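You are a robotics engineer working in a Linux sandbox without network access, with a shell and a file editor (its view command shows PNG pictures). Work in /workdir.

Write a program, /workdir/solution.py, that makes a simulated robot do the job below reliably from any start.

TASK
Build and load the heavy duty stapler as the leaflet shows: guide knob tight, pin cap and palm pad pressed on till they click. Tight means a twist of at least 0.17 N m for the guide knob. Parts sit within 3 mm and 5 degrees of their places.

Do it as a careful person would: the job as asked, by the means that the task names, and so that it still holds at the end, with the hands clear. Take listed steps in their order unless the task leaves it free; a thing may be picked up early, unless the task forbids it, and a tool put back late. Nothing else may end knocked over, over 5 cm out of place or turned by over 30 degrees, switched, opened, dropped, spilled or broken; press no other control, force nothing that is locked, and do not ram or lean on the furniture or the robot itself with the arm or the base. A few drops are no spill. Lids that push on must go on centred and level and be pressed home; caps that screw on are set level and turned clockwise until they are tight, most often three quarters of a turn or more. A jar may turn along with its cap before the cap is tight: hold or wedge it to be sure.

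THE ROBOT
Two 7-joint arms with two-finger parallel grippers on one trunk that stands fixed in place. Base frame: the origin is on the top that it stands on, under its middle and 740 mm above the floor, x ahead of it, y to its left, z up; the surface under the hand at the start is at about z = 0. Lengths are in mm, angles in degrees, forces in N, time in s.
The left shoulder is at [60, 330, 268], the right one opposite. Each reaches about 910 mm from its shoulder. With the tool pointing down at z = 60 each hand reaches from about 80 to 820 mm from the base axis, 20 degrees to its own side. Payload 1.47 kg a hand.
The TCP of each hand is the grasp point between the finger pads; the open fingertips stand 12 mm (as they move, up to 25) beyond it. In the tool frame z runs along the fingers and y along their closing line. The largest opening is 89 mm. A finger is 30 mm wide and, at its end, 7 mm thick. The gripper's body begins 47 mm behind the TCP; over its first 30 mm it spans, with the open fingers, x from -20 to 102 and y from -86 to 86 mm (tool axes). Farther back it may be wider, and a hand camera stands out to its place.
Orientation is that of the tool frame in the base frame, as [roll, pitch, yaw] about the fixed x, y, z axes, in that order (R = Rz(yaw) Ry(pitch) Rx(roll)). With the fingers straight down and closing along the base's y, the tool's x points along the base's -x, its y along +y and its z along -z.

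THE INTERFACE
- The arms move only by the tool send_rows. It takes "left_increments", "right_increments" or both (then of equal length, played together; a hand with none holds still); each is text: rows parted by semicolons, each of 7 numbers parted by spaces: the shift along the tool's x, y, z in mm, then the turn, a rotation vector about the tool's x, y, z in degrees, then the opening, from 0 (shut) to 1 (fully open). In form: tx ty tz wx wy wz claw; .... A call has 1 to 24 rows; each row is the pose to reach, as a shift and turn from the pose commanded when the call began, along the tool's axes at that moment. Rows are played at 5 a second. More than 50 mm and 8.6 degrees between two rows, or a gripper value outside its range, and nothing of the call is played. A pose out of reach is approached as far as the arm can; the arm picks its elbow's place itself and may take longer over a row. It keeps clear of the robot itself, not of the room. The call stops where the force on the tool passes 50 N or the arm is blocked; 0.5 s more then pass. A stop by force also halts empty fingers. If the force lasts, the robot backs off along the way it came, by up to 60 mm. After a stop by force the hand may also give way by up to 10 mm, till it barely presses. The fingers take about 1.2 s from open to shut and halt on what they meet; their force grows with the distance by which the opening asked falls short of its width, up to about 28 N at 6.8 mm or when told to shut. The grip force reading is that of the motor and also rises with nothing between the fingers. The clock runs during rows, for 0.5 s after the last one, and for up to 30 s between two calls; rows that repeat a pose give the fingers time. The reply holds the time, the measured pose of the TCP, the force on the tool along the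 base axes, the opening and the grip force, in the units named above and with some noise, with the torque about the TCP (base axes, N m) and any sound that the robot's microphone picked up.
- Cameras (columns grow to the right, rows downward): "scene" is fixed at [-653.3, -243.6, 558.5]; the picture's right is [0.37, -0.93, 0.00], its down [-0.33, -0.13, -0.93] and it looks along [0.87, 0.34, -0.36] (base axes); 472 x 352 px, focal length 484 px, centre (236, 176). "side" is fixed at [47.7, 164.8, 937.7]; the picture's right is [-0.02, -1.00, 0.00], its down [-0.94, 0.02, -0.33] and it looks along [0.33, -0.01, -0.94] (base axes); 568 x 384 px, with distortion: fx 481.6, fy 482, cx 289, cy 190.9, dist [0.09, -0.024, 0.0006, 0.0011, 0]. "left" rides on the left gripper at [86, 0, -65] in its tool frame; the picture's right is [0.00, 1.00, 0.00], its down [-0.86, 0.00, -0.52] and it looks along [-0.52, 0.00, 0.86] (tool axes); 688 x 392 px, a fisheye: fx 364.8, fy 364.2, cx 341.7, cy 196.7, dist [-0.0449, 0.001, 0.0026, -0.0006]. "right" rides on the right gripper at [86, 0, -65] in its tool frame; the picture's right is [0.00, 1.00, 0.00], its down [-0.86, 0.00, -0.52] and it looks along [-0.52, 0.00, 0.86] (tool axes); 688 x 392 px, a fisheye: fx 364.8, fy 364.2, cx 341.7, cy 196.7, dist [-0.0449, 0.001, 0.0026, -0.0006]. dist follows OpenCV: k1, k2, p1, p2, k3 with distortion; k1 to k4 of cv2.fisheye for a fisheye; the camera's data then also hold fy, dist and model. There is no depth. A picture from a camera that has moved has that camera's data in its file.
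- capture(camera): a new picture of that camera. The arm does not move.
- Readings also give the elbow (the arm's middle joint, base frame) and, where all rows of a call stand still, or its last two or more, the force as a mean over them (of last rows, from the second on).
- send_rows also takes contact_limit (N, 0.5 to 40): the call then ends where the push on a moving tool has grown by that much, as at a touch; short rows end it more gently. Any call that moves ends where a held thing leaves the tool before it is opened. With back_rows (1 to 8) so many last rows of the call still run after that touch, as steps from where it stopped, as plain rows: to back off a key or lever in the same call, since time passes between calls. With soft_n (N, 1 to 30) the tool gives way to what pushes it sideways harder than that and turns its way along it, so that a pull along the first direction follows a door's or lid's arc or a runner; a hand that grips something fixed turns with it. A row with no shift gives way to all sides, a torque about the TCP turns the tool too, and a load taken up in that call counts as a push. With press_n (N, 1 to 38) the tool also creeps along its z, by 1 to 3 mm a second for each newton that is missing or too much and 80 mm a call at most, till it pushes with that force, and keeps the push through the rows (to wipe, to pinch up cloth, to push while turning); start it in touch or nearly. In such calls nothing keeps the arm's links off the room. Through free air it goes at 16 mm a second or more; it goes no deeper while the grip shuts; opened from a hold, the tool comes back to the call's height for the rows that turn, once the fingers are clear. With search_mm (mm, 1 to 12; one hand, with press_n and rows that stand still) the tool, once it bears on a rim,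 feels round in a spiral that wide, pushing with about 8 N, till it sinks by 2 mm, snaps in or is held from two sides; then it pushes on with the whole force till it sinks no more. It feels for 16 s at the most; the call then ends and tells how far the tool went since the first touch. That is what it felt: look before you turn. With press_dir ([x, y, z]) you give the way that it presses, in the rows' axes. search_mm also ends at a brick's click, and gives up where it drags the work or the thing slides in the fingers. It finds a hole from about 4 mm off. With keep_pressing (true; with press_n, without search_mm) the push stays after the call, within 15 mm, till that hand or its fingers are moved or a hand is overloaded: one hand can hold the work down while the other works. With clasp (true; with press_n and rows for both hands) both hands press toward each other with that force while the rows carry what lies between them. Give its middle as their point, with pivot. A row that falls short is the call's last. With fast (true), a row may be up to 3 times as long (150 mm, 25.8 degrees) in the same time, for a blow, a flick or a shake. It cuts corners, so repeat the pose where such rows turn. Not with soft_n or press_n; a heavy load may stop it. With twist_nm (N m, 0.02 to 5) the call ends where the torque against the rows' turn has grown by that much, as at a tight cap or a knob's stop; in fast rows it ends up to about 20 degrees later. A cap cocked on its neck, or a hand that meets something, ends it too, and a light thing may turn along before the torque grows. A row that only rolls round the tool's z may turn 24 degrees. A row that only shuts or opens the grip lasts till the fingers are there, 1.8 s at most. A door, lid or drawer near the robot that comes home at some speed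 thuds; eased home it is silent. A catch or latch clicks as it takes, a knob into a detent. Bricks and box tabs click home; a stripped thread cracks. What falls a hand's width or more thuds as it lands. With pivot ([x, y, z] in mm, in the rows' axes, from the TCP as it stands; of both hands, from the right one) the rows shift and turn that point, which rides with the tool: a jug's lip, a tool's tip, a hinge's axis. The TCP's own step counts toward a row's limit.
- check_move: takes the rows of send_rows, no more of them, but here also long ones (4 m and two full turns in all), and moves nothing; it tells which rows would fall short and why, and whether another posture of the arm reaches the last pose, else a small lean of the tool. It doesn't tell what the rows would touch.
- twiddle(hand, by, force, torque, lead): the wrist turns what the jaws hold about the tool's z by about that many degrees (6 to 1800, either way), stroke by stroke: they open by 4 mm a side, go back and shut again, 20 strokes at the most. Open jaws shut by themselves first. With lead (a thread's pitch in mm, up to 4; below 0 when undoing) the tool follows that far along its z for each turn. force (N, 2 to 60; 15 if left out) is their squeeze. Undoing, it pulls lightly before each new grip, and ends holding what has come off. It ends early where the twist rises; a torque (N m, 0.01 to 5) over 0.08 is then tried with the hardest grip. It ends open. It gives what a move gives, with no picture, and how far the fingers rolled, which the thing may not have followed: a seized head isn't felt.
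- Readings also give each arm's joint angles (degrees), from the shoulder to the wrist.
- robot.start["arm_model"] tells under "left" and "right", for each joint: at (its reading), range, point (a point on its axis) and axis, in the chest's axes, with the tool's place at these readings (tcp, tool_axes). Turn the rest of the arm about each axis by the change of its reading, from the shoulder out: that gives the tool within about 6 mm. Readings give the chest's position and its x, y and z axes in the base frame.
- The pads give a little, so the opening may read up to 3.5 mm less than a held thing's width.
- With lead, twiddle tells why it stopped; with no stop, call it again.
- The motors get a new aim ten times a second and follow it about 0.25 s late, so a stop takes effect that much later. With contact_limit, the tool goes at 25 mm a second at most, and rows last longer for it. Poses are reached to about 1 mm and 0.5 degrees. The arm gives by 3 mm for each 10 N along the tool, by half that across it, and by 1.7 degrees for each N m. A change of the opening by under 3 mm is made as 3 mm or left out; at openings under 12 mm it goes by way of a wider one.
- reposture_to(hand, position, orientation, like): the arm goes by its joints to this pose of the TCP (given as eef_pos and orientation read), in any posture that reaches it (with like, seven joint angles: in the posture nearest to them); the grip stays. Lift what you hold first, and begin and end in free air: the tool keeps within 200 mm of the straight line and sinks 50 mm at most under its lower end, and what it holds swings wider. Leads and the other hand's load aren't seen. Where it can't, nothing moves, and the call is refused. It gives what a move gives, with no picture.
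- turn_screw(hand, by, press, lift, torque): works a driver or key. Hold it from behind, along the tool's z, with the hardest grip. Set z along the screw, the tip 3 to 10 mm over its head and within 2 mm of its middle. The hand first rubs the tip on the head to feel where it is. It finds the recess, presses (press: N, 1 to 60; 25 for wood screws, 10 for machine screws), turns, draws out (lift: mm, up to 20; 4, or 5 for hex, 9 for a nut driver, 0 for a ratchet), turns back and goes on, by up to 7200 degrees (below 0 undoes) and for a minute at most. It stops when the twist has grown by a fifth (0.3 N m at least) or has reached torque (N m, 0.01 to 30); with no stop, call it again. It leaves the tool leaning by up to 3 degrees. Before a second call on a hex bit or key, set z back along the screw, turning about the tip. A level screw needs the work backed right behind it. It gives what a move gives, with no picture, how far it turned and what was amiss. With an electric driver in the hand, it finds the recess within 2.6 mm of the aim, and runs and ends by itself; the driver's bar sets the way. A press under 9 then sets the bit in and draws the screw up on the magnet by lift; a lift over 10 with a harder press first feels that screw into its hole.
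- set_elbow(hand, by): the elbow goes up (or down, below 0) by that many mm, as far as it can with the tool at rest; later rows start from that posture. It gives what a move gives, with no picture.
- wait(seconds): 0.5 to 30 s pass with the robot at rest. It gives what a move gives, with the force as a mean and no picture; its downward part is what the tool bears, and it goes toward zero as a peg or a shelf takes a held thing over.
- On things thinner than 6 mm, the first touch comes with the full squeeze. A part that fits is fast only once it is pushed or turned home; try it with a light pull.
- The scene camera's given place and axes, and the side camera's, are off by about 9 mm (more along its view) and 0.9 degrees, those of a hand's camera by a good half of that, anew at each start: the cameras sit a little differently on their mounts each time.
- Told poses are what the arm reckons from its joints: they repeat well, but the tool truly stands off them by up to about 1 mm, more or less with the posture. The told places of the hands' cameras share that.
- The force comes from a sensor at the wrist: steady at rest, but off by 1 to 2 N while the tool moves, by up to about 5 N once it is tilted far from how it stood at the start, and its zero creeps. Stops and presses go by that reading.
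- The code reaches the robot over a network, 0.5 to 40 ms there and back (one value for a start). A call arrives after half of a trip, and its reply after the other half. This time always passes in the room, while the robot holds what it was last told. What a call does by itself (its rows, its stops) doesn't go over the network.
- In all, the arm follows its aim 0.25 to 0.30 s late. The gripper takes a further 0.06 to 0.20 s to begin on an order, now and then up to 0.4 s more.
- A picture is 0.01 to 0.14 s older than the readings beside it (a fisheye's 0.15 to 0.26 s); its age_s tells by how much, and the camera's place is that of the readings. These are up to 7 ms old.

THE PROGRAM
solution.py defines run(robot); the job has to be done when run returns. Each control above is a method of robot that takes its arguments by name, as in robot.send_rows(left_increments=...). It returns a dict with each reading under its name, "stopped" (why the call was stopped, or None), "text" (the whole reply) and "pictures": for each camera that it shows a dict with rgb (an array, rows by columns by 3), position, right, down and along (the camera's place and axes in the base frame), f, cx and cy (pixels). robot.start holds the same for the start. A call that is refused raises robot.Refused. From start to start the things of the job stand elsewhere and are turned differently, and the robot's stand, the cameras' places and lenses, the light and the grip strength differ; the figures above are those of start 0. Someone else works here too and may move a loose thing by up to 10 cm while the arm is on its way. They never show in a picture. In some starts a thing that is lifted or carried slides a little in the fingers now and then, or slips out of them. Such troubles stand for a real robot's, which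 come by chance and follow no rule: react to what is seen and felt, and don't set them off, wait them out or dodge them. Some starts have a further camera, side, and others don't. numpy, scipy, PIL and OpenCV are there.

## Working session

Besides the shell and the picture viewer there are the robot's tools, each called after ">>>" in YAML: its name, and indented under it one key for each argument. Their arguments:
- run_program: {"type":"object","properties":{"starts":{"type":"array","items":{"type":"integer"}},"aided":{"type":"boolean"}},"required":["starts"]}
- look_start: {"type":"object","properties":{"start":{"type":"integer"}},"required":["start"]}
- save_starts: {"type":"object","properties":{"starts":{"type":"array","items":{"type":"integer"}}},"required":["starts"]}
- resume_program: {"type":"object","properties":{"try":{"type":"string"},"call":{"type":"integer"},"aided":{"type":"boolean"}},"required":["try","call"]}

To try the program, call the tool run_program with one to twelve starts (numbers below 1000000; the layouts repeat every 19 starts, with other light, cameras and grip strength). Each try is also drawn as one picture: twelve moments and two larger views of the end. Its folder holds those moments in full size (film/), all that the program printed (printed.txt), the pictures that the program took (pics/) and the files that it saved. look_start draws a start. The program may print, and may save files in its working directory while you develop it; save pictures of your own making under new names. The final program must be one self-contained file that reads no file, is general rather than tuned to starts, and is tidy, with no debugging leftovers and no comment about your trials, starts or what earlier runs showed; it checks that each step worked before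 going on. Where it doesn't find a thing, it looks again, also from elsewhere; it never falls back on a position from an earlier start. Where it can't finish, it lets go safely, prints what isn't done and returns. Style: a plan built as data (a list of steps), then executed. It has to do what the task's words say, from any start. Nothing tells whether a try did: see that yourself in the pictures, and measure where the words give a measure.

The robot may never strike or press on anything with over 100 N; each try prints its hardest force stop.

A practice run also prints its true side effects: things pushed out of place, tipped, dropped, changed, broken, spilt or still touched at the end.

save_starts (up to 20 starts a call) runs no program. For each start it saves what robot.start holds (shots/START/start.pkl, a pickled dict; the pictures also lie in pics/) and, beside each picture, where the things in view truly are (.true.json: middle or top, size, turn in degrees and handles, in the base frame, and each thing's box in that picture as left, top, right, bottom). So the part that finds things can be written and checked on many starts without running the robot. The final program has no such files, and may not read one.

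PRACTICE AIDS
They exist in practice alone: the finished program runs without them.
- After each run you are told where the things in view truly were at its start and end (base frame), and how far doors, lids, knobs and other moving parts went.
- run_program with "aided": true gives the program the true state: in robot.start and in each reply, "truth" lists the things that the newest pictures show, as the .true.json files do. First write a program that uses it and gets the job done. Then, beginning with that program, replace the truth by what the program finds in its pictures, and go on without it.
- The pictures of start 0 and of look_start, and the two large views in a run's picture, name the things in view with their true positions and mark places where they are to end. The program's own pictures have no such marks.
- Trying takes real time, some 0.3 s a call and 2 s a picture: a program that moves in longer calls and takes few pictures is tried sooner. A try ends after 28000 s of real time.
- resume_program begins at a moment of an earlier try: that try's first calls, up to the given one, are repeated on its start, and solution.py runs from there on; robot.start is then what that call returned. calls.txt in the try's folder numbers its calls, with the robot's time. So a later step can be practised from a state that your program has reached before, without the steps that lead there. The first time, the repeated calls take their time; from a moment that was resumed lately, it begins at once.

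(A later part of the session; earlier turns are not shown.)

```bash
cd /workdir; cat src/40_view.py src/45_find.py
```

```text
# ---------------------------------------------------------------- pictures

def tones_of(rgb):
    """For each pixel, the logarithms of red over green, of green over blue, and of green."""
    level = np.log(cv2.GaussianBlur(rgb.astype(np.float32), (0, 0), 1.0) + 4)
    return level @ np.float32([[1, -1, 0], [0, 1, -1], [0, 1, 0]]).T


# A pixel has a paint as far as each weighted sum of its tones, less the table's, has gone from one bound to the other.
PAINTS = {
    "grey": [((0.55, 0.83, 0), -0.08, -0.2), ((0, 1, 0), -0.7, -0.5)],
    "black": [((0.3, 0.5, 1), -0.5, -0.9), ((1, 0, 0), 0.2, 0.1), ((0, 1, 0), 0.4, 0.2), ((0, 1, 0), -0.7, -0.5)],
    "blue": [((0, 1, 0), -0.42, -0.6)],
    "yellow": [((-3, 1, 0), 0.12, 0.3), ((0, 1, 0), 0.2, 0.4)],
    "copper": [((1, -0.3, 0), 0.03, 0.08), ((1, 0, 0), 0.02, 0.08), ((1, -0.4, 0), 0.32, 0.22)],
    "orange": [((1, -0.4, 0), 0.17, 0.3), ((1, -1, 0), 0.85, 0.65)],
    "red": [((1, -1, 0), 0.5, 0.75), ((1, 0, 0), 0.3, 0.45)],
    "board": [((1, -0.5, 0), 0.0, -0.03), ((0, 1, 0), -0.2, -0.1)],
}
PAINTS["steel"] = PAINTS["grey"]
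LOOK_ALIKES = [{"grey", "steel", "black"}, {"copper", "orange"}, {"orange", "red"}]


class Camera:
    """A hand camera: its pose in the tool frame and the table's tones, both found as the job goes on."""

    def __init__(self, picture, tool):
        axes = Rotation.from_matrix(np.c_[picture["right"], picture["down"], picture["along"]]).as_matrix()
        self.mount = inv(tool) @ TO_BENCH @ pose(picture["position"], axes)
        self.focal = np.array([picture["f"], picture["fy"]])
        self.centre = np.array([picture["cx"], picture["cy"]])
        self.distortion = np.r_[picture["dist"][::-1], 1]
        self.size = np.array(picture["rgb"].shape[1::-1])
        self.table = np.zeros(2, np.float32)
        spots = (np.dstack(np.meshgrid(*[np.arange(0, n, 2) for n in self.size])) + 0.01 - self.centre) / self.focal
        thetas = np.linspace(0, 1.6, 200)
        theta = np.interp(norm(spots, axis=2), thetas * np.polyval(self.distortion, thetas ** 2), thetas)
        self.rays = np.float32(np.dstack([unit(spots) * np.sin(theta)[..., None], np.cos(theta)]))

    def project(self, points):
        off_axis = np.hypot(points[..., 0], points[..., 1]) + 1e-9
        theta = np.arctan2(off_axis, points[..., 2])
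        scale = theta * np.polyval(self.distortion, np.minimum(theta, 1.6) ** 2) / off_axis
        return self.centre + self.focal * points[..., :2] * scale[..., None]


class View:
    """A picture, with the pose and opening that the hand had."""

    def __init__(self, camera, rgb, tool, opening):
        self.camera, self.rgb, self.tool = camera, rgb, tool
        self.fingers = fingers(round(opening, 1))
        level = cv2.GaussianBlur(rgb.astype(np.float32), (0, 0), 0.7)
        channels = level @ np.float32([[1, 1, 1], [3.5, -3.5, 0], [1.5, 1.5, -3]]).T / 3
        self.slopes = [cv2.Sobel(channels, -1, 1 - k, k, scale=1 / 8) for k in (0, 1)]
        self.grain = np.median(norm(self.slopes[0][::3, ::3], axis=2))
        self.paints, self.patches, self.taken = {}, {}, {}
        self.depth = np.full(camera.rays.shape[:2], np.inf, np.float32)

    @property
    def frame(self):
        return self.tool @ self.camera.mount

    @property
    def eye(self):
        return self.frame[:3, 3]

    def project(self, points):
        return self.camera.project(apply(inv(self.frame), points))

    def painted(self, paint):
        """For each pixel, from -1 to 1: how surely it has that paint."""
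        if paint not in self.paints:
            tones = tones_of(self.rgb)
            tones[..., :2] -= self.camera.table
            some = tones[::4, ::4].reshape(-1, 3)
            tones[..., 2] -= np.median(some[np.argsort(norm(some[:, :2], axis=1))[:len(some) // 3], 2])
            self.paints[paint] = np.float16(2 * np.prod([np.clip((tones @ np.float32(weights) - a) / (b - a), 0, 1)
                                                         for weights, a, b in PAINTS[paint]], axis=0) - 1)
        return self.paints[paint]

    def draw(self, shape, place):
        """For each solid in view: its paint, a window of the picture at half size, and its depths there."""
        back = inv(place) @ self.frame
        for solid in shape.solids:
            pixels = self.project(apply(place, solid.frame)) / 2
            low, high = np.int32(np.clip([pixels.min(0) - 1, pixels.max(0) + 2], 0, self.camera.size // 2))
            if np.all(low < high):
                window = np.s_[low[1]:high[1], low[0]:high[0]]
                yield solid.paint, window, solid.depths(back[:3, 3], self.camera.rays[window] @ np.float32(back[:3, :3].T))

    def among(self, bodies):
        """This view, knowing what the fingers and these (shape, pose) pairs cover of it."""
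        view = copy.copy(self)
        view.depth, view.taken = self.depth.copy(), {}
        for shape, place in [(self.fingers, self.tool), *bodies]:
            key = id(shape), (inv(place) @ self.frame).tobytes()
            if key not in self.patches:
                self.patches[key] = list(self.draw(shape, place))
            for paint, window, depths in self.patches[key]:
                view.depth[window] = np.minimum(view.depth[window], depths + 12 * (paint == "board"))
                view.taken.setdefault(paint, np.zeros(view.depth.shape, np.uint8))[window] |= np.isfinite(depths)
        view.depth = cv2.erode(view.depth, None)
        view.taken = {paint: cv2.dilate(mask, None) > 0 for paint, mask in view.taken.items()}
        return view

    def sees(self, points):
        """Which points are in sight, and their columns and rows."""
        pixels = np.int32(self.project(points).round())
        inside = np.clip(pixels, 4, self.camera.size - 5)
        columns, rows = inside.T
        near = norm(points - self.eye, axis=1) < self.depth[rows // 2, columns // 2] + 4
        return np.all(pixels == inside, axis=1) & near, columns, rows

    def votes(self, points, paint):
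        """How surely each point is in front of that paint, and whether the view can tell."""
        seen, columns, rows = self.sees(points)
        for other, mask in self.taken.items():
            if other in (None, paint) or any({other, paint} <= alike for alike in LOOK_ALIKES):
                seen &= ~mask[rows // 2, columns // 2]
        return np.float32(self.painted(paint)[rows, columns]) * seen, seen

    def edge_geometry(self, points, tangents):
        """For edge samples: pixel, normal in the picture, and pixels moved along it for each mm."""
        pixels = self.project(points)
        along = unit(self.project(points + 0.1 * tangents) - pixels)
        normals = along[..., ::-1] * (1, -1)
        across = unit(np.cross(points - self.eye, tangents))
        rate = dot(self.project(points + 0.1 * across) - pixels, normals) / 0.1
        return pixels, normals, across * rate[..., None]

    def match_edges(self, shape, place, spread):
        """Look for the shape's edges within about `spread` pixels of where they should be."""
        points, tangents, lengths, contour = shape.outline(apply(inv(place), self.eye))
        points, tangents = apply(place, points), tangents @ place[:3, :3].T
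        seen = self.sees(points)[0]
        if seen.sum() < 4:
            return None
        pixels, normals, rates = self.edge_geometry(points[seen], tangents[seen])
        along = normals[:, ::-1] * (1, -1)
        offsets = np.arange(-round(5 * spread) - 2, round(5 * spread) + 3) / 2
        lines = np.vstack([(pixels + k * along)[:, None] + offsets[:, None] * normals[:, None] for k in (-1.5, 0, 1.5)])
        dx, dy = (cv2.remap(slope, np.float32(lines), None, cv2.INTER_LINEAR).reshape(3, len(pixels), -1, 3).mean(0)
                  for slope in self.slopes)
        across, beside = (norm(dx * d[:, :1, None] + dy * d[:, 1:, None], axis=2) for d in (normals, along))
        before, here, after = across[:, :-2], across[:, 1:-1], across[:, 2:]
        power = np.maximum(here - 1.5 * beside[:, 1:-1] - 0.7 * self.grain, 0) * (here > before) * (here >= after)
        found = offsets[1:-1] + 0.25 * np.clip((after - before) / np.maximum(2 * here - before - after, 1e-6), -1, 1)
        strength = power / (power + 4)
        best = np.arange(len(found)), np.argmax(strength * np.exp(-0.5 * (found / spread) ** 2), axis=1)
        foreshortening = norm(np.cross(unit(points[seen] - self.eye), tangents[seen]), axis=1)
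        return Matches(points[seen], rates, found[best], strength[best], lengths[seen] * foreshortening, contour[seen])


@dataclass
class Matches:
    points: np.ndarray
    rates: np.ndarray
    offsets: np.ndarray
    strengths: np.ndarray
    lengths: np.ndarray
    contour: np.ndarray

    def weights(self, spread):
        return (self.strengths * self.lengths * np.where(self.contour, 1, 0.4)
                / (1 + (self.offsets / (0.6 * spread)) ** 2) ** 2)

    def jacobian(self, centre):
        """Pixels moved for each mm and degree by which the points are nudged about a centre."""
        return np.c_[self.rates, np.radians(np.cross(self.points - centre, self.rates))]


def fit(shape, place, views, leeway=(5, 5, 5, 10, 10, 10), spreads=(4, 3, 2, 1.5, 1.2, 1.2), axes=np.eye(3)):
    """Move the shape till its edges lie on those in the views.

    leeway tells how far it may be from `place`, in mm and degrees along the given axes.
    """
    both = np.kron(np.eye(2), axes)
    prior = both @ np.diag(3.0 / np.square(leeway)) @ both.T
    result = place
    for spread in spreads:
        left, right = prior.copy(), prior @ step_between(result, place)
        for view in views:
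            matches = view.match_edges(shape, result, spread)
            if matches:
                jacobian = matches.jacobian(result[:3, 3])
                weighted = jacobian.T * matches.weights(spread)
                left, right = left + weighted @ jacobian, right + weighted @ matches.offsets
        result = nudged(result, np.linalg.solve(left, right))
    return result


def fit_mount(camera, views, base, spreads):
    """Adjust the camera's mount and the stapler base's pose till base and fingers fit all views."""
    for spread in spreads:
        left, right = np.diag([1, 1, 1, 30, 30, 30, 1, 1, 1, 30, 30, 30.0]), np.zeros(12)
        for view in views:
            for shape, place in ((BASE, base), (view.fingers, view.tool)):
                matches = view.match_edges(shape, place, spread)
                if matches:
                    jacobian = np.c_[-matches.jacobian(view.eye) @ np.kron(np.eye(2), view.tool[:3, :3]),
                                     matches.jacobian(base[:3, 3]) * (shape is BASE)]
                    weighted = jacobian.T * matches.weights(spread) * (1 if shape is BASE else 0.1 * (spread < 5))
                    left, right = left + weighted @ jacobian, right + weighted @ matches.offsets
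        step = np.linalg.solve(left, right)
        camera.mount, base = nudged(camera.mount, step[:6]), nudged(base, step[6:])
    return base


# ---------------------------------------------------------------- finding things

FREE = np.array([5, 5, 5, 10, 10, 10.0])
LEVEL = np.array([5, 5, 5, 0.02, 0.02, 10])
SURFACES = (0.0, 8.0)
PROBES = 80


def mark_of(sighting):
    return sighting[0]


def agreement(shape, place, views):
    """A mark of up to 1.5: are the shape's edges seen, and its paints inside its outline but not round it?"""
    edges, inside, outside = np.array([0, shape.radius / 2]), np.array([0, 10.0]), np.array([0, 10.0])
    points, normals = shape.faces[shape.probes, :3], shape.faces[shape.probes, 3:]
    halo, paints = points + (4 + shape.radius / 15) * normals, shape.paints[shape.probes]
    for view in views:
        matches = view.match_edges(shape, place, 1.2)
        if matches:
            weights = matches.lengths * np.where(matches.contour, 1, 0.3)
            edges += weights @ (matches.strengths * np.exp(-0.5 * matches.offsets ** 2)), weights.sum()
        eye = apply(inv(place), view.eye)
        sight = unit(eye - points)
        facing = dot(normals, sight)
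        mirrors_table = (paints == "steel") & ((2 * facing[:, None] * normals - sight) @ place[2, :3] < 0)
        shown = (facing > 0.1) & ~mirrors_table & ~shape.hides(points, eye)
        beside = ~shape.hides(2 * halo - eye, eye, 2.0)
        for paint in set(paints):
            k = shown & (paints == paint)
            votes, seen = view.votes(apply(place, points[k]), paint)
            inside += facing[k] @ votes, facing[k] @ np.where(seen, 1, 0.15)
            votes, seen = view.votes(apply(place, halo[beside & (paints == paint)]), paint)
            outside += np.maximum(votes, 0).sum(), seen.sum()
    agreement.last = np.array([edges[0] / edges[1], inside[0] / inside[1], outside[0] / outside[1]])  # DEV
    return edges[0] / edges[1] + 0.5 * inside[0] / inside[1] - 0.7 * outside[0] / outside[1]


class Volume:
    """A box of voxels, each holding how far the views agree that it has one of the shape's paints."""

    def __init__(self, shape, views, low, high, step):
        self.low, self.step = np.asarray(low, float), step
        axes = [np.arange(a, b, step) for a, b in zip(low, high)]
        self.size, points = np.array([len(a) for a in axes]), grid(*axes)
        paints = list(dict.fromkeys(shape.paints[shape.probes]))
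        self.layers = []
        for paint in paints:
            total, count = sum(np.array(view.votes(points, paint)) for view in views)
            self.layers.append(ndimage.gaussian_filter(((total - 0.5) / (count + 1)).reshape(self.size), 0.7))
        self.layers = np.array(self.layers)
        k = shape.probes[np.linspace(0, len(shape.probes) - 1, PROBES).astype(int)]
        halo = shape.faces[k, :3] + 14 * shape.faces[k, 3:]
        self.outside, self.normals = shape.distance(halo) > 10, shape.faces[k, 3:]
        self.probes = np.vstack([shape.faces[k, :3], halo])
        self.layer = np.array([paints.index(p) for p in shape.paints[np.r_[k, k]]])

    def peaks(self, radius, count):
        """The middles of the most marked blobs of about that radius."""
        sigma = np.clip(radius / 4, 3, 10) / self.step
        smooth = ndimage.gaussian_filter(np.maximum(self.layers[0] + 0.4, 0), (sigma, sigma, min(sigma, 1)))
        smooth -= 0.7 * ndimage.uniform_filter(smooth, (round(12 * sigma), round(12 * sigma), 1))
        top = smooth.max(2)
        spots = np.argwhere(top == ndimage.maximum_filter(top, round(4 * sigma) + 1))
        heights = top[tuple(spots.T)]
        spots = spots[np.argsort(-heights)[:min(count, max(1, np.sum(heights > 0.3 * heights.max())))]]
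        return self.low + self.step * np.c_[spots, smooth.argmax(2)[tuple(spots.T)]]

    def values(self, places):
        points = self.probes @ places[:, :3, :3].transpose(0, 2, 1) + places[:, None, :3, 3]
        i, j, k = np.clip(np.int32((points - self.low) / self.step + 0.5), 0, self.size - 1).transpose(2, 0, 1)
        values = self.layers[self.layer, i, j, k]
        sideways = self.outside & (np.abs(places[:, 2, :3] @ self.normals.T) < 0.6)
        return values[:, :PROBES].mean(1) - 0.4 * (values[:, PROBES:] * sideways).sum(1) / (sideways.sum(1) + 0.1)

    def climb(self, places, strides, chance):
        """Let each pose wander uphill in ever smaller steps; gives the poses and their values."""
        values = self.values(places)
        for scale in np.geomspace(1, 0.08, 70):
            steps, trials = chance.normal(size=(len(places), 6)) * strides * scale, places.copy()
            trials[:, :3, 3] += steps[:, :3]
            trials[:, :3, :3] = Rotation.from_rotvec(steps[:, 3:], degrees=True).as_matrix() @ places[:, :3, :3]
            new = self.values(trials)
            places, values = np.where((new > values)[:, None, None], trials, places), np.maximum(new, values)
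        return places, values


class Search:
    """The search for one shape in some views, among known bodies.  A sighting is a (mark, pose) pair."""

    def __init__(self, shape, views, bodies, tumbles=True):
        self.shape, self.bodies, self.tumbles = shape, bodies, tumbles
        self.views = [view.among(bodies) for view in views]
        self.chance = np.random.default_rng(0)

    def judge(self, guess, leeway, spreads=(4, 3, 2, 1.5, 1.2)):
        """Fit the shape from a guess and mark the result; one that floats, sinks in or lies oddly loses."""
        place = fit(self.shape, guess, self.views, leeway, spreads)
        gap = abs(clearance(apply(place, self.shape.skin), self.bodies).min()) * self.tumbles
        return (agreement(self.shape, place, self.views) - 0.03 * np.clip(gap - 1.5, 0, 5) - 0.06 * (leeway is FREE)
                + 0.02 * place[2, :3] @ self.shape.ups[0]), place

    def guesses(self, volume, spot):
        """Likely poses round a spot, each with the leeway that it has."""
        shape, found = self.shape, []
        lies = [(swing(up, Z), z - (shape.corners @ up).min()) for up in shape.ups for z in SURFACES[:1 + self.tumbles]]
        for lie, height in lies + [(lies[0][0], None), (None, None)] * self.tumbles:
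            if lie is None:
                places = np.array([pose(spot, axes) for axes in Rotation.random(48, self.chance).as_matrix()])
            else:
                places = np.array([pose(spot) @ turn(a * Z) @ lie for a in range(0, 360, 15)])
            if height is not None:
                places[:, 2, 3] = height
            strides = np.r_[1, 1, height is None, lie is None, lie is None, 1] * np.repeat([shape.radius / 5, 20], 3)
            places, values = volume.climb(places, strides, self.chance)
            kept = []
            for k in np.argsort(-values):
                if len(kept) < (4 if lie is None else 2) and not any(
                        np.all(np.less(shape.apart(places[k], places[j]), (shape.radius / 4, 22))) for j in kept):
                    kept.append(k)
            found += [(values[k], places[k], FREE if lie is None else LEVEL) for k in kept]
        best = max(value for value, _, _ in found)
        return [(place, leeway) for value, place, leeway in found if value > best - 0.3]

    def scan(self, low, high, step, spots):
        """The best sighting at each of the likeliest spots between two corners, the best first."""
        volume = Volume(self.shape, self.views, low, high, step)
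        spreads = (9, 7, 5) * (not self.tumbles) + (4, 3, 2, 1.5, 1.2)
        return sorted((max((self.judge(*guess, spreads) for guess in self.guesses(volume, spot)), key=mark_of)
                       for spot in volume.peaks(self.shape.radius, spots)), key=mark_of, reverse=True)

    def polish(self, sighting):
        """Try to better a sighting by turning it over, and by moving it along and about each of its axes."""
        shape, best = self.shape, sighting
        strides = np.diag(np.r_[np.clip((shape.high - shape.low) / 10, 2.5, 5), [min(12, 300 / shape.radius)] * 3])
        for step in [*np.eye(6)[3:] * 180, *(k * stride for k in (1, -1, 2.5, -2.5) for stride in strides)]:
            guess = best[1] @ nudged(np.eye(4), step)
            ups = (guess[:3, :3] @ shape.twins[:, :3, :3] @ shape.ups.T).transpose(0, 2, 1).reshape(-1, 3)
            levelling = turn_of(swing(ups[np.argmax(ups[:, 2])], Z))
            if norm(levelling) < 15:
                best = max(best, self.judge(nudged(guess, np.r_[0, 0, 0, levelling]), LEVEL), key=mark_of)
            if norm(levelling) > 1.5:
                best = max(best, self.judge(guess, FREE), key=mark_of)
        return best if best[0] < sighting[0] + 0.04 else self.polish(best)

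    def settled(self, place):
        """The pose, raised or lowered a little so that the shape just rests on what is under it."""
        gap = clearance(apply(place, self.shape.skin), self.bodies).min()
        return shift(z=-gap) @ place if abs(gap) < 2.5 else place


def find_leaflet(views, bodies, base):
    """The pose of the leaflet, which stands behind the stapler's base."""
    views = [view.among(bodies) for view in views]
    volume = Volume(LEAFLET, views, base[:3, 3] + (-450, 80, 2), base[:3, 3] + (450, 330, 8), 5)
    places = np.array([base @ shift(x, y) @ turn(a * Z)
                       for x, y, a in grid(range(-200, 201, 10), range(230, 350, 5), range(-16, 17, 2))])
    return fit(LEAFLET, places[np.argmax(volume.values(places))], views, (1, 1, 0.02, 0.002, 0.002, 1), (9, 7, 5, 3, 2))
```

```bash
cd /workdir; cat src/50_grasp.py src/60_scene.py
```

```text
# ---------------------------------------------------------------- choosing a grasp

@dataclass
class Pinch:
    """A way to take a part: the fingers close along `across` on its `width`, round `point`.

    depths: how far the fingertips may pass the point.  slides: how far the fingers' middle may lie beside it.
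    The first of each is the best.  lean: how far the tool may turn about `across` from the direction `ahead`
    when the part is fitted; below zero, the pinch only serves to turn the part up.
    """
    point: tuple
    across: np.ndarray
    width: float
    depths: tuple
    slides: tuple = (0, -5, 5, -9, 9, -12, 12)
    lean: float = 70
    ahead: tuple = (0, 0, -1)

    def tools(self, fitting):
        """Each tool pose in the part's frame, with its cost."""
        rolls = [roll for roll in range(-170, 181, 10) if abs(roll) <= self.lean or not fitting]
        for side, roll, (i, depth), slide in itertools.product(SIDES, rolls, enumerate(self.depths), self.slides):
            along = apply(turn(roll * self.across), self.ahead)
            beside = np.cross(self.across, along)
            place = self.point + (depth - reach_of(self.width)) * along + slide * beside
            yield pose(place, np.c_[side * beside, side * self.across, along]), 6 * i + abs(abs(slide) - self.slides[0])


@dataclass
class Grasp:
    """How to take a part: the tool's pose in the part's frame, and the part's pose where it is let go."""
    cost: float
    tool: np.ndarray
    goal: np.ndarray
    width: float
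    opening: float


def way_out(tool):
    """The steepest direction in which open fingers slide off what is between them."""
    return unit(Z - tool[2, 1] * tool[:3, 1])


def awkwardness(tools, points):
    """A cost for each tool pose: for its lean, and a high one where it brings these of its points to the table."""
    lean = angle(tools[:, :3, 2], -Z)
    low = (tools[:, 2, :3] @ points.T).min(1) + tools[:, 2, 3]
    return lean ** 2 / 100 + 4 * (tools[:, 0, 0] - tools[:, 1, 0] + 1.5) + 1000 * ((low < 1) | (lean > 72))


class Planner:
    """Chooses how to take a part from its place so that the hand is free both there and where it lets go."""

    def __init__(self, arm, shape, place, bodies):
        self.arm, self.shape, self.place, self.bodies = arm, shape, place, bodies
        self.twins = shape.twins[::10 if len(shape.twins) > 10 else 1]

    def free(self, part, tool, width, opening):
        points = apply(tool, hand_skin(width, opening))
        points = np.vstack([points + back * way_out(tool) for back in (0, 15, 35)])
        if clearance(points, [*self.bodies, (self.shape, part)], 1.0).min() < 1:
            return False
        postures = (self.arm.posture(shift(z=up) @ tool) for up in (0, 100))
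        return all(joints is not None and self.arm.clear(joints, self.bodies) for joints in postures)

    def easiest(self, parts, costs, tool, width, gaps):
        """The cheapest of a part's poses at which the hand is free: its cost, its index and the opening."""
        for cost, k, gap in sorted((cost + 15 * i, k, gap) for k, cost in enumerate(costs) for i, gap in enumerate(gaps)):
            if cost < 1000 and self.free(parts[k], parts[k] @ tool, width, min(OPEN, width + gap)):
                return cost, k, min(OPEN, width + gap)
        return np.inf, None, None

    def best(self, pinches, goals, goal_costs=0.0, fitting=True):
        """The best grasp by which the part can be brought to one of these poses, or None."""
        sources, options, best = self.place @ self.twins, [], None
        for rank, pinch in enumerate(pinches):
            hull = Solid(hand_skin(pinch.width, pinch.width)).corners
            for tool, cost in pinch.tools(fitting):
                here, there = awkwardness(sources @ tool, hull), awkwardness(goals @ tool, hull) + goal_costs
                options.append((cost + 10 * rank, here, there, tool, pinch.width))
        options.sort(key=lambda option: option[0] + option[1].min() + option[2].min())
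        for cost, here, there, tool, width in options:
            if cost + here.min() + there.min() > (best.cost - 3 if best else 1000):
                break
            here, i, opening = self.easiest(sources, here, tool, width, (14, 7))
            there, j, _ = self.easiest(goals, there if opening else [], tool, width, (6,))
            if cost + here + there < (best.cost if best else 1000):
                best = Grasp(cost + here + there, self.twins[i] @ tool, goals[j] @ inv(self.twins[i]), width, opening)
        return best

    def free_spot(self):
        """A spot on the table near the part with room round it."""
        spots = grid(np.arange(-760, -440, 20), np.arange(-80, 260, 20), [4])
        room = np.min([shape.distance(apply(inv(place), spots), far=self.shape.radius + 70)
                       for shape, place in self.bodies], axis=0)
        return spots[np.argmax(room - 0.05 * norm(spots - self.place[:3, 3], axis=1))] * (1, 1, 0)

    def to_table(self, pinches, must_turn):
        """The best grasp to set the part on the table: the right way up, nearer to that, or else just in the open."""
        spot, upright, goals, costs = self.free_spot(), self.shape.ups[0], [], []
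        now = angle(self.place[:3, :3] @ self.twins[:, :3, :3] @ upright, Z).min()
        tilts = [0 * X] + [a * axis for a in (-24, -12, 12, 24) for axis in (X, Y)]
        for up, tilt, drop in itertools.product(self.shape.ups, tilts, (0, 4, 8)):
            gain = now - angle(up, upright)
            cost = 0 if up @ upright > 0.99 else 60 if gain > 40 else 130 if gain > -20 and not must_turn else None
            if cost is not None:
                lie = turn(tilt) @ swing(up, Z)
                place = pose(spot + (drop - apply(lie, self.shape.corners)[:, 2].min()) * Z)
                goals += [place @ turn(facing * Z) @ lie for facing in range(0, 360, 45)]
                costs += [cost + tilt @ tilt / 4 + 8 * drop] * 8
        return self.best(pinches, np.array(goals), np.array(costs), fitting=False)


# ---------------------------------------------------------------- what stands where

# Places of the camera from which it takes in the whole bench, each with the tool's facing and lean.
SURVEY = [((-620, 60, 330), 180, 20), ((-560, 230, 330), 180, 25), ((-420, 130, 330), 180, 15),
          ((-200, 130, 330), 180, 28), ((-340, 230, 330), 90, 12), ((-540, 200, 330), 90, 15),
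          ((-440, 40, 330), 15, 15), ((-250, 130, 330), 0, 10)]
FIXTURES = {"robot": ROOM, "base": BASE, "leaflet": LEAFLET, "wall": WALL,
            "small board": SMALL_BOARD, "long board": LONG_BOARD}
SURE, LIKELY = 0.65, 0.38


class Scene:
    """The poses of all things, kept up to date through one hand's camera."""

    def __init__(self, hand, parts):
        self.hand, self.shapes = hand, FIXTURES | parts
        self.camera = Camera(hand.readings["pictures"][hand.name], hand.pose)
        self.places, self.fitted, self.surveys = {"robot": TO_BENCH}, [], 0

    def bodies(self, *but):
        return [(self.shapes[name], place) for name, place in self.places.items() if name not in but]

    def search(self, name, views, more=()):
        return Search(self.shapes[name], views, [*self.bodies(name), *more], tumbles=name not in FIXTURES)

    def picture(self):
        hand = self.hand
        hand.call("wait", seconds=0.5)
        return View(self.camera, hand.robot.capture(camera=hand.name)["pictures"][hand.name]["rgb"], hand.pose, hand.width)

    def stance(self, eye, facing, lean):
        """The tool's pose that puts the camera there, or None if the hand cannot stand so."""
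        tool = pose(eye) @ downward(facing, lean) @ pose(-self.camera.mount[:3, 3])
        if clearance(apply(tool, hand_skin(0, OPEN)), self.bodies()).min() < 20:
            return None
        joints = self.hand.arm.posture(tool)
        return tool if joints is not None and self.hand.arm.clear(joints, self.bodies()) else None

    def look(self, tool):
        self.hand.travel(tool, self.bodies())
        if self.hand.opening < OPEN:
            self.hand.grip(OPEN)
        return self.picture()

    def close_views(self, point, facing=180):
        """Three views of a point from near by, with about that facing."""
        for scale, aside in sorted(grid([1, 1.2, 1.45, 1.8], [0, -30, -60, -90, -135, -180, 30, 90]),
                                   key=lambda c: c[0] + abs(c[1]) / 300):
            tools = [self.stance(point + scale * apply(turn((facing + aside) * Z), eye), facing + aside, lean)
                     for eye, lean in (((80, 60, 140), 0), ((15, 0, 160), 15), ((80, -60, 140), 0))]
            if all(tool is not None for tool in tools):
                return [self.look(tool) for tool in tools]
        raise Trouble("the camera cannot get near")

    def move_base(self, place):
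        change = place @ inv(self.places.setdefault("base", place))
        for name in ["base", *self.fitted]:
            self.places[name] = change @ self.places[name]

    def set_up(self, views, low, high):
        """Learn the table's colour and the camera's mount, and find the things that stay where they are."""
        table = grid(np.arange(-750, -100, 10), np.arange(-130, 0, 10), [0])
        sights = [(view, *view.among(self.bodies()).sees(table)) for view in views]
        self.camera.table = np.median(np.vstack([tones_of(view.rgb)[rows[seen], columns[seen], :2]
                                                 for view, seen, columns, rows in sights]), axis=0)
        told = self.camera.mount
        for _, guess in self.search("base", views).scan(low, high, 6, 8):
            self.camera.mount = told
            base = fit_mount(self.camera, views, guess, np.geomspace(14, 1.2, 20))
            if self.search("base", views).judge(base, LEVEL)[0] > SURE:
                break
        else:
            self.camera.mount = told
            raise Trouble("the base is not to be seen")
        self.move_base(base)
        self.places["leaflet"] = self.places["wall"] = find_leaflet(views, self.bodies(), base)
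        for name in ("small board", "long board"):
            board = self.search(name, views).scan(low, high, 6, 4)[0][1]
            self.places[name] = pose(board[:3, 3] * (1, 1, 0)) @ turn(((heading(board[:, 0]) + 90) % 180 - 90) * Z)

    def calibrate(self, views):
        """Refine the camera's mount on close views of the base."""
        for spot, facing in (((0, 60, 40), 0), ((0, -40, 20), 90), ((0, -40, 20), 180)):
            views = views + self.close_views(apply(self.places["base"], spot), facing)
        self.move_base(fit_mount(self.camera, views, self.places["base"], np.geomspace(4, 1.2, 8)))

    def survey(self):
        """Look over the whole bench, each time from other places, and find whatever is not where it was."""
        aside = apply(turn(130 * self.surveys * Z), (-50, 0, 25)) * min(self.surveys, 1)
        margin = 60 * min(self.surveys, 2)
        low, high = (-800 - margin, -170, 2), (-20, 400 + margin, 45)
        self.surveys += 1
        tools = [self.stance(eye + aside, facing, lean) for eye, facing, lean in SURVEY]
        views = [self.look(tool) for tool in tools if tool is not None]
        first = "base" not in self.places
        if first:
            self.set_up(views, low, high)
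        else:
            search = Search(BASE, views, self.bodies("base", *self.fitted), tumbles=False)
            self.move_base(max(search.judge(self.places["base"], LEVEL), *search.scan(low, high, 6, 4), key=mark_of)[1])
        loose = [name for name in self.shapes if name not in FIXTURES and name not in self.fitted]
        for name in loose:
            if name in self.places and self.search(name, views).judge(self.places[name], FREE / 50)[0] < SURE:
                del self.places[name]
        for long in (True, False):
            self.find([name for name in loose if name not in self.places and (self.shapes[name].radius > 100) == long],
                      views, low, np.add(high, 40 * long * Z))
        if first:
            self.calibrate(views)

    def find(self, names, views, low, high):
        """Find these parts; where two claim one spot, the better mark wins and the other is sought again."""
        def seek(name):
            search = self.search(name, views)
            return search.polish(search.scan(low, high, 4, 5)[0])

        found = {name: seek(name) for name in names}
        while found:
            name = max(found, key=lambda name: found[name][0])
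            mark, place = found.pop(name)
            if mark > LIKELY:
                self.places[name] = place
                for other, (mark, there) in found.items():
                    if mark < SURE or self.shapes[name].distance(apply(inv(place) @ there, self.shapes[other].skin)).min() < 0:
                        found[other] = seek(other)

    def examine(self, name, views):
        """The mark and pose of a part, from close views of where it should be."""
        search, place = self.search(name, views), self.places[name]
        reach = np.array([1, 1, 0]) * self.shapes[name].radius + (20, 20, 30)
        sightings = [search.judge(place, leeway) for leeway in (LEVEL, FREE)]
        sightings += search.scan(np.maximum(place[:3, 3] - reach, (-1e4, -1e4, 1)), place[:3, 3] + reach, max(2, reach[0] / 40), 1)
        mark, place = search.polish(max(sightings, key=mark_of))
        return mark, search.settled(place)

    def locate(self, name):
        """Find out just where a part is; gives the close views that show it."""
        for _ in range(4):
            if name in self.places:
                views = self.close_views(self.places[name][:3, 3])
                mark, self.places[name] = self.examine(name, views)
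                if mark > LIKELY:
                    return views
                del self.places[name]
            self.survey()
        raise Trouble("it is not to be seen")
```

```bash
cd /workdir; cat src/70_job.py src/90_plan.py dev/h.py
```

```text
# ---------------------------------------------------------------- the work

PARKED = TO_BENCH @ shift(200, -200, 420) @ downward(180)
TIGHT, FIRM_TWIST = 0.17, 0.24
HARDEST_PRESS = 43.0


@dataclass
class Step:
    """One part's way into the stapler.

    home: its pose in the frame of the thing that it goes `on`.  way: the offsets from there that it passes, up to
    where it comes to rest under a light push.  play: how far from home it may end.
    """
    name: str
    shape: Shape
    pinches: list
    on: str
    home: np.ndarray
    way: list
    actions: list
    play: float = 2.5


class Job:
    """The hands, what they know of the scene, and the actions that the steps are made of."""

    def __init__(self, robot, plan):
        readings = dict(robot.start)
        self.hand, self.helper = Hand(robot, "left", readings), Hand(robot, "right", readings)
        self.scene = Scene(self.hand, {step.name: step.shape for step in plan})
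        self.grasp, self.source, self.backing = None, None, None

    def waypoints(self, step):
        """The places that the part passes, and at last its home."""
        return apply(self.scene.places[step.on], step.home[:3, 3] + np.array([*step.way, (0, 0, 0)]))

    def on_its_way(self, step, place, first):
        """Whether a part at that pose is lined up between one of its waypoints and its home."""
        points = self.waypoints(step)
        return (norm(np.linspace(points[first], points[-1], 40) - place[:3, 3], axis=1).min() < 3
                and step.shape.apart(place, self.scene.places[step.on] @ step.home)[1] < 10)

    def held(self):
        return self.hand.pose @ inv(self.grasp.tool)

    def is_fast(self, step):
        """Whether the held part may already be screwed or clicked on."""
        return any(step.way[-1]) and self.on_its_way(step, self.held(), -2)

    def carry(self, step, place):
        load = apply(inv(self.grasp.tool), step.shape.skin[::5])
        self.hand.travel(place @ self.grasp.tool, self.scene.bodies(), load)

    def pick(self, step, grasp, views):
        hand, scene = self.hand, self.scene
        tool = scene.places[step.name] @ grasp.tool
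        hand.grip(grasp.opening)
        hand.travel(pose(35 * way_out(tool)) @ tool, scene.bodies())
        search = scene.search(step.name, [*views, scene.picture()])
        marks = [agreement(step.shape, scene.places[step.name], [view]) for view in search.views]
        if marks[-1] < 0.3 * np.mean(marks[:-1]):
            raise Trouble("it is no longer where it was")
        hand.move(tool, contact_limit=5)
        if apart(hand.pose, tool)[0] > 2.5:
            raise Trouble("the fingers met something")
        hand.grip(0)
        if abs(hand.width - grasp.width) > 3:
            raise Trouble("the fingers did not close on it")
        miss = step_between(inv(grasp.tool), inv(hand.pose) @ scene.places.pop(step.name))
        grasp.tool = inv(nudged(inv(grasp.tool), miss * (1, 0, 1, 0, 1, 0)))
        self.grasp, hand.held_width = grasp, hand.width
        self.source = self.held()
        if not self.is_fast(step):
            self.withdraw(step)

    def withdraw(self, step):
        """Draw the held part up from where it is, or back along its way."""
        hand, points = self.hand, self.waypoints(step)
        back = points[-3] - self.held()[:3, 3] if self.on_its_way(step, self.held(), -3) else np.zeros(3)
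        if not hand.move(pose(back) @ hand.pose, pose(back + 20 * Z) @ hand.pose, contact_limit=9):
            raise Trouble("it does not come free")

    def set_down(self, step, place):
        self.carry(step, shift(z=20) @ place)
        self.hand.weigh()
        self.hand.move(shift(z=-3) @ place @ self.grasp.tool, pace=2.5, contact_limit=3)
        self.let_go(step)

    def take(self, step):
        """Pick the part up so that it can be fitted; one that lies wrong for that is first turned up on the table."""
        for turns in range(6):
            views = self.scene.locate(step.name)
            planner = Planner(self.hand.arm, step.shape, self.scene.places[step.name], self.scene.bodies(step.name))
            homes = self.scene.places[step.on] @ pose(step.way[-1]) @ step.home @ planner.twins
            grasp = planner.best(step.pinches, homes)
            if grasp:
                return self.pick(step, grasp, views)
            grasp = planner.to_table(step.pinches, must_turn=turns > 0)
            if not grasp:
                raise Trouble("there is no room to take it")
            self.pick(step, grasp, views)
            self.set_down(step, grasp.goal)
        raise Trouble("it does not stay the right way up")

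    def advance(self, goal, way, beyond):
        """Bring the tool along `way` to the goal, feeling round for the opening if the held part catches.

        Gives the side offset at which it got there.
        """
        hand = self.hand

        def short():
            return (goal[:3, 3] - hand.pose[:3, 3]) @ way

        def aside():
            return hand.pose[:3, 3] - goal[:3, 3] + short() * way

        rings = [apply(swing(Z, way) @ turn(a * Z), r * Y) for r, n in ((1.2, 6), (2.4, 10)) for a in np.arange(n) * 360 / n]
        offset, offsets, nearest = np.zeros(3), [], np.inf
        while True:
            hand.move(pose(offset + beyond * way) @ goal, pace=2.5, contact_limit=4)
            stop = short()
            if stop < 1.8:
                return offset
            if stop < nearest - 1.5:
                nearest, offsets = stop, [offset + ring for ring in rings]
                if press({hand: way}, 7, lambda: short() < max(1.8, stop - 2.5)):
                    offset = aside()
                    continue
                press({hand: way}, 0)
            if not offsets:
                raise Trouble(f"it catches {stop:.0f} mm short")
            offset = offsets.pop(0)
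            hand.move(pose(-3 * way) @ hand.pose, pose(offset - (stop + 3) * way) @ goal, pace=3)

    def seat(self, step):
        """Bring the held part along its way to where it rests."""
        hand, scene, grasp = self.hand, self.scene, self.grasp
        if self.is_fast(step):
            return hand.weigh()
        points = self.waypoints(step)[:-1]
        self.carry(step, pose(points[0], grasp.goal[:3, :3]))
        self.look_at_load(step)
        offset = np.zeros(3)
        hand.weigh()
        for k, point in enumerate(points[1:], 1):
            tool = pose(point + offset, grasp.goal[:3, :3]) @ grasp.tool
            offset = offset + self.advance(tool, unit(point - points[k - 1]), 2.0 * (k == len(points) - 1))

    def look_at_load(self, step):
        self.scene.picture()

    def let_go(self, step):
        hand = self.hand
        press({hand: -Z}, 0)
        self.scene.places[step.name] = self.held()
        hand.grip(self.grasp.width + 6)
        self.grasp = None
        hand.move(pose(40 * way_out(hand.pose)) @ hand.pose, pace=10)

    def screw_tight(self, step):
        """Turn the held knob clockwise, stroke by stroke, till it takes a firm twist."""
        hand = self.hand

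        def roll(degrees, pace=23, **limits):
            angles = np.linspace(0, degrees, int(abs(degrees) / pace) + 2)[1:]
            return hand.nudge(*(np.r_[0, 0, 0, a * hand.pose[:3, 2]] for a in [*angles, degrees, degrees]), **limits)

        for _ in range(30):
            press({hand: -Z}, 4)
            if not roll(np.clip(hand.joints[6] + 100, 20, 180), twist_nm=0.1):
                twists = []
                while len(twists) < 14 and sum(twist > FIRM_TWIST for twist in twists) < 2:
                    roll(2)
                    twists.append(-hand.wrench[3:] @ hand.pose[:3, 2])
                if np.mean(twists[-2:]) > TIGHT + 0.03:
                    return roll(-1)
            hand.grip(self.grasp.width + 10)
            roll(-np.clip(80 - hand.joints[6], 20, 180))
            centre = self.waypoints(step)[-2] + self.grasp.tool[2, 3] * Z
            hand.move(pose(centre) @ downward(heading(hand.pose[:, 0])))
            hand.weigh()
            hand.grip(0)
            hand.held_width = self.grasp.width
        raise Trouble("it does not get tight")

    def back_pin(self, step):
        """Set the other hand's shut fingers against the pin's head."""
        base, helper = self.scene.places["base"], self.helper
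        tool = fingertip_pose(apply(self.scene.places["hinge pin"], PIN.high * Z), -base[:3, 0], base @ downward(180, 50))
        self.backing = pose(14 * base[:3, 0] + 160 * Z) @ tool
        joints = helper.arm.posture(self.backing)
        if joints is None:
            raise Trouble("the right hand cannot reach the pin")
        helper.grip(0)
        helper.reposture(self.backing, joints)
        helper.move(shift(z=-120) @ self.backing)
        helper.move(shift(z=-160) @ self.backing, contact_limit=5)
        helper.weigh()
        helper.move(pose(-6 * base[:3, 0]) @ tool, pace=2, contact_limit=3)
        if apart(helper.pose, tool)[0] > 5:
            raise Trouble("the right hand did not find the pin's head")

    def stand_back(self, step=None):
        if self.backing is not None:
            backing, self.backing = self.backing, None
            self.helper.move(pose(14 * self.scene.places["base"][:3, 0]) @ self.helper.pose, backing)
        self.helper.reposture(PARKED, self.helper.arm.posture(PARKED))

    def press_home(self, step):
        """Press on the part's top with shut fingers till it clicks."""
        hand = self.hand
        home = self.scene.places[step.on] @ step.home
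        way, top = -home[:3, 2], self.waypoints(step)[-2] + step.shape.high[2] * home[:3, 2]
        tool = fingertip_pose(top, way, self.scene.places["base"] @ downward(180, -40 if way[2] > -0.5 else 0))
        hand.grip(0)
        hand.travel(pose(30 * Z - 12 * way) @ tool, self.scene.bodies())
        hand.move(pose(-12 * way) @ tool, contact_limit=5)
        hand.weigh()
        hand.move(pose(4 * way) @ tool, pace=2, contact_limit=3)
        pushes = {hand: way} | ({} if self.backing is None else {self.helper: -way})
        clicked = press(pushes, HARDEST_PRESS, lambda: "heard" in hand.readings or (hand.pose - tool)[:3, 3] @ way > 12)
        clicked = clicked and "heard" in hand.readings
        press(pushes, 0)
        hand.move(pose(-12 * way) @ hand.pose, pose(40 * Z - 12 * way) @ hand.pose, pace=10)
        if not clicked:
            raise Trouble("it did not click")

    def check(self, step):
        """See that the part is at home."""
        scene = self.scene
        views = scene.close_views(self.waypoints(step)[-1])
        scene.move_base(scene.search("base", views).judge(scene.places["base"], LEVEL)[1])
        if step.on != "base":
            scene.places[step.on] = scene.search(step.on, views).judge(scene.places[step.on], FREE)[1]
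        home = scene.places[step.name] = scene.places[step.on] @ step.home
        mark, scene.places[step.name] = scene.examine(step.name, views)
        distance, tilt = step.shape.apart(scene.places[step.name], home)
        if mark < 0.2 or distance > step.play or tilt > 5:
            raise Trouble("it is not seen in its place")
        scene.fitted.append(step.name)

    def recover(self, step):
        """Get both hands empty and clear; a held part goes back to where it was taken from."""
        hand = self.hand
        if self.backing is not None:
            self.stand_back()
        if self.grasp and hand.held_width:
            try:
                if not self.is_fast(step):
                    self.withdraw(step)
                    self.set_down(step, self.source)
            except Trouble as trouble:
                print(f"{step.name}: {trouble}")
            if self.grasp and hand.held_width:
                self.let_go(step)
        self.grasp = None
        hand.grip(max(hand.opening, hand.width + 6))
        hand.move(pose(30 * way_out(hand.pose)) @ hand.pose, pace=10)

    def fit_part(self, step, tries=8):
        """Carry out a step, afresh after each trouble; tells whether the part is in its place."""
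        for attempt in range(tries + 1):
            try:
                if attempt:
                    self.recover(step)
                if attempt < tries:
                    for action in [*step.actions, Job.check]:
                        action(self, step)
                    return True
            except Trouble as trouble:
                print(f"{step.name}: {trouble}")
        return False


def fingertip_pose(point, way, orientation):
    """The pose, so turned, at which the shut fingers' foremost edge along `way` is at that point."""
    corners = fingers(0).corners @ orientation[:3, :3].T
    ahead = corners @ way
    return pose(point - corners[ahead > ahead.max() - 0.6].mean(0), orientation[:3, :3])


# ---------------------------------------------------------------- the plan

LAY_IN = [Job.take, Job.seat, Job.let_go]
STRIP_PINCHES = [Pinch((0, 0, 5), X, 13, (3.5,)), Pinch((0, 0, 0), Y, 45, (4, 1, -2, -4))]
STRIP_WAY = [(0, 2.5, 36), (0, 2.5, 4), (0, 0, 4), (0, 0, 0)]

PLAN = [
    Step("anvil", ANVIL, [Pinch((0, 0, 0), Y, 26, (3, 1.5, 0)), Pinch((0, 0, 0), X, 36, (3, 1.5, 0))],
         "base", shift(0, -124, 23), [(0, 0, 22), (0, 0, 0)], LAY_IN),
    Step("paper guide", GUIDE, [Pinch((0, 0, -4), X, 80, (4, 1)), Pinch((0, 0, -2), Y, 28, (1.8,), (0, -26, 26))],
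         "base", shift(0, -78, 23), [(0, 0, 30), (0, 0, 0)], LAY_IN),
    Step("guide knob", KNOB, [Pinch((0, 0, 7), X, 25.4, (9, 5, 2), (0,), lean=0), Pinch((0, 0, 7), X, 25.4, (5, 2, 0), lean=-1)],
         "base", shift(0, -78, 35), [(0, 0, 25), (0, 0, 6)],
         [Job.take, Job.seat, Job.screw_tight, Job.let_go]),
    Step("return spring", SPRING, [Pinch((0, 0, 6), X, 18, (7, 4))],
         "base", shift(0, -51, 36), [(0, 0, 30), (0, 0, 0)], LAY_IN),
    Step("magazine", MAGAZINE, [Pinch((0, 0, -3.5), X, 22, (6, 3))],
         "base", shift(0, 0, 64), [(0, 0, 40), (0, 0, 12), (0, 0, 0)], LAY_IN, play=1.2),
    Step("front strip", STRIP, STRIP_PINCHES, "magazine", shift(0, -98.2, 3), STRIP_WAY, LAY_IN),
    Step("rear strip", STRIP, STRIP_PINCHES, "magazine", shift(0, -52.8, 3), STRIP_WAY, LAY_IN),
    Step("pusher", PUSHER, [Pinch((0, -21, 5), X, 13, (3.5,)), Pinch((0, 0, -4.5), Y, 72, (4, 1, -2))],
         "magazine", shift(0, 6.2, 3.5), [(0, 2.5, 34), (0, 2.5, 14), (0, 0, 14), (0, 0, 0)], LAY_IN),
    Step("lever", LEVER, [Pinch((0, 0, 7), X, 33, (8, 5))],
         "base", shift(0, -2.5, 89), [(0, 0, 42), (0, 0, 0)], LAY_IN, play=1.5),
    Step("hinge pin", PIN, [Pinch((0, 0, 28.5), X, 18.6, (8, 5), (12,), lean=20, ahead=(0, 1, 0))],
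         "base", pose(HINGE + 1.6 * X) @ turn(90 * Y), [(68, 0, 30), (68, 0, 0), (0, 0, 0)], LAY_IN),
    Step("pin cap", CAP, [Pinch((0, 0, 2), X, 20, (5,), (10, -10, 0), lean=90)],
         "base", pose(HINGE - 31.5 * X) @ turn(-90 * Y), [(-22, 0, 25), (-22, 0, 0), (-1.8, 0, 0)],
         [Job.take, Job.back_pin, Job.seat, Job.let_go, Job.press_home, Job.stand_back]),
    Step("palm pad", PAD, [Pinch((0, 0, -2.5), X, 38, (3, 1.5))],
         "lever", shift(0, -117, 32.5), [(0, 0, 24), (0, 0, 2)], [*LAY_IN, Job.press_home]),
]


def run(robot):
    job = Job(robot, PLAN)
    job.stand_back()
    for k, step in enumerate(PLAN):
        if not job.fit_part(step):
            print("Not done:", ", ".join(step.name for step in PLAN[k:]))
            return
    print("The stapler is built and loaded.")

# ======== dev harness
import pickle, time, traceback, os, builtins
np.set_printoptions(suppress=True, precision=1, linewidth=200)
RESUME = None
STOP = None
TN = {'stapler base':'base','staple magazine':'magazine','sprung pusher':'pusher','stapler lever':'lever','copper staple strip':'strip','stapler leaflet':'leaflet','small parts board':'small board','long parts board':'long board'}
class Proxy:
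    def __init__(s, r): s.r, s.n, s.start, s.Refused, s.truth, s.t, s.pic = r, 0, dict(r.start), r.Refused, [], 0, 0
    def __getattr__(s, k):
        def f(**a):
            s.n += 1; r = getattr(s.r, k)(**a); s.t = r.get('time_s', s.t)
            if k == 'capture': s.truth = r.get('truth') or []
            else:
                g = lambda h: '%s f%s t%s w%.1f' % (apply(TO_BENCH, r[h+'_eef_pos']), apply(TO_BENCH, r.get(h+'_mean force', r[h+'_ft_force'])), (apply(TO_BENCH, r[h+'_torque'])*100).round(), r[h+'_gripper_width'])
                o = {x: y for x, y in a.items() if 'increments' not in x and x not in ('position', 'orientation', 'like')}
                CL.write('%d t%.0f %s %s %s j%s %s %s %s\n' % (s.n, s.t, k[:6], o or '', g('left'), np.round(r['left_joint angles']).astype(int), 'R ' + g('right') if 'right_increments' in a else '', str(r['stopped'] or '')[:60], r.get('heard', ''))); CL.flush()
                if 'heard' in r: L('heard', r['heard'])
            return r
        return f
def L(*a): builtins.print('#%d t%.0f p%d' % (PX.n, PX.t, len(PICS)), *a, file=LG, flush=True)
def print(*a): builtins.print('#%d' % PX.n, *a); L('PRINT', *a)
def terr(name, P):
    ts = [t for t in PX.truth if TN.get(t['name'], t['name']) in name]
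    if not ts: return ''
    t = min(ts, key=lambda t: norm(apply(TO_BENCH, t['centre']) - P[:3, 3])); d = P[:3, 3] - apply(TO_BENCH, t['centre']) + (42*Z if name == 'base' else 0)
    return 'err%s tilt %.0f/%d' % (d, angle(P[:3, 2], Z), t['tilt'])
def after(cls, name, f):
    g = getattr(cls, name)
    def w(s, *a, **k):
        r = g(s, *a, **k); f(s, r, *a); return r
    setattr(cls, name, w); return w
def ori(T): return 'f%d l%d' % (heading(T[:3, 0]) % 360, round(angle(T[:3, 2], -Z)*np.sign(T[2, 0] + 1e-3)))
def run(robot):
    global PX, LG, CL, PICS
    PX = Proxy(robot); LG = open('log.txt', 'w'); CL = open('mycalls.txt', 'w'); PICS = []; t0 = time.time(); first = 0
    if RESUME:
        st = pickle.load(open('/workdir/runs/%s/state_%d.pkl' % RESUME, 'rb')); PX.start = st['start'] | PX.start; PX.start['pictures'] = st['start']['pictures']; PX.n = st['n']; first = RESUME[1]
    job = Job(PX, PLAN); sc = job.scene; cur = ['']
    after(Scene, 'picture', lambda s, v: PICS.append(dict(png=cv2.imencode('.png', v.rgb)[1], tool=v.tool, width=s.hand.width, truth=PX.truth, step=cur[0], by=[f.name for f in traceback.extract_stack()][-8:-2], places=dict(s.places), mount=s.camera.mount, grasp=job.grasp and job.grasp.tool)))
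    def ex(s, r, name, views):
        step = [x for x in PLAN if x.name == name][0]; agreement(step.shape, r[1], s.search(name, views).views); H = s.places.get(step.on, np.eye(4)) @ step.home
        L('examine', name, '%.2f' % r[0], (agreement.last*100).round(), r[1][:3, 3], terr(name, r[1]), 'HOME %s %.1f' % ((r[1]-H)[:3, 3] @ s.places['base'][:3, :3], step.shape.apart(r[1], H)[1]) if norm((r[1]-H)[:3, 3]) < 25 else '')
    after(Scene, 'examine', ex)
    after(Scene, 'move_base', lambda s, r, P: L('base %.2f %.2f %.2f yaw %.2f' % (*P[:3, 3], heading(P[:, 0])), terr('base', P)))
    after(Scene, 'survey', lambda s, r: L('survey missing', [n for n in s.shapes if n not in s.places], 'cpu %.0f' % time.process_time()))
    after(Planner, 'best', lambda s, g, *a: L('grasp', g and 'c%d w%d/%d %s>%s' % (g.cost, g.width, g.opening, ori(s.place @ g.tool), ori(g.goal @ g.tool))))
    after(Job, 'advance', lambda s, r, goal, way, *a: L('advance off', r, 'at', (s.hand.pose-goal)[:3, 3] @ sc.places['base'][:3, :3]))
    if 'hook' in globals(): hook(job)
    try:
        if RESUME: sc.places, sc.fitted, sc.surveys, sc.camera.mount, sc.camera.table = st['scene']
        else: job.stand_back()
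        for k, step in list(enumerate(PLAN))[first:STOP]:
            pickle.dump(dict(start=PX.start, n=PX.n, scene=(sc.places, sc.fitted, sc.surveys, sc.camera.mount, sc.camera.table)), open('state_%d.pkl' % k, 'wb'))
            cur[0] = step.name; L('STEP', k, step.name)
            if not job.fit_part(step, 3): print('FAILED', step.name); break
        else: print('ALL DONE')
    except Exception: print(traceback.format_exc()[-900:])
    pickle.dump(dict(pics=PICS, start=PX.start, table=sc.camera.table, mount=sc.camera.mount), open('log.pkl', 'wb'))
    print('t%.0f pics %d real %.0f cpu %.0f' % (PX.t, len(PICS), time.time()-t0, time.process_time()))
```

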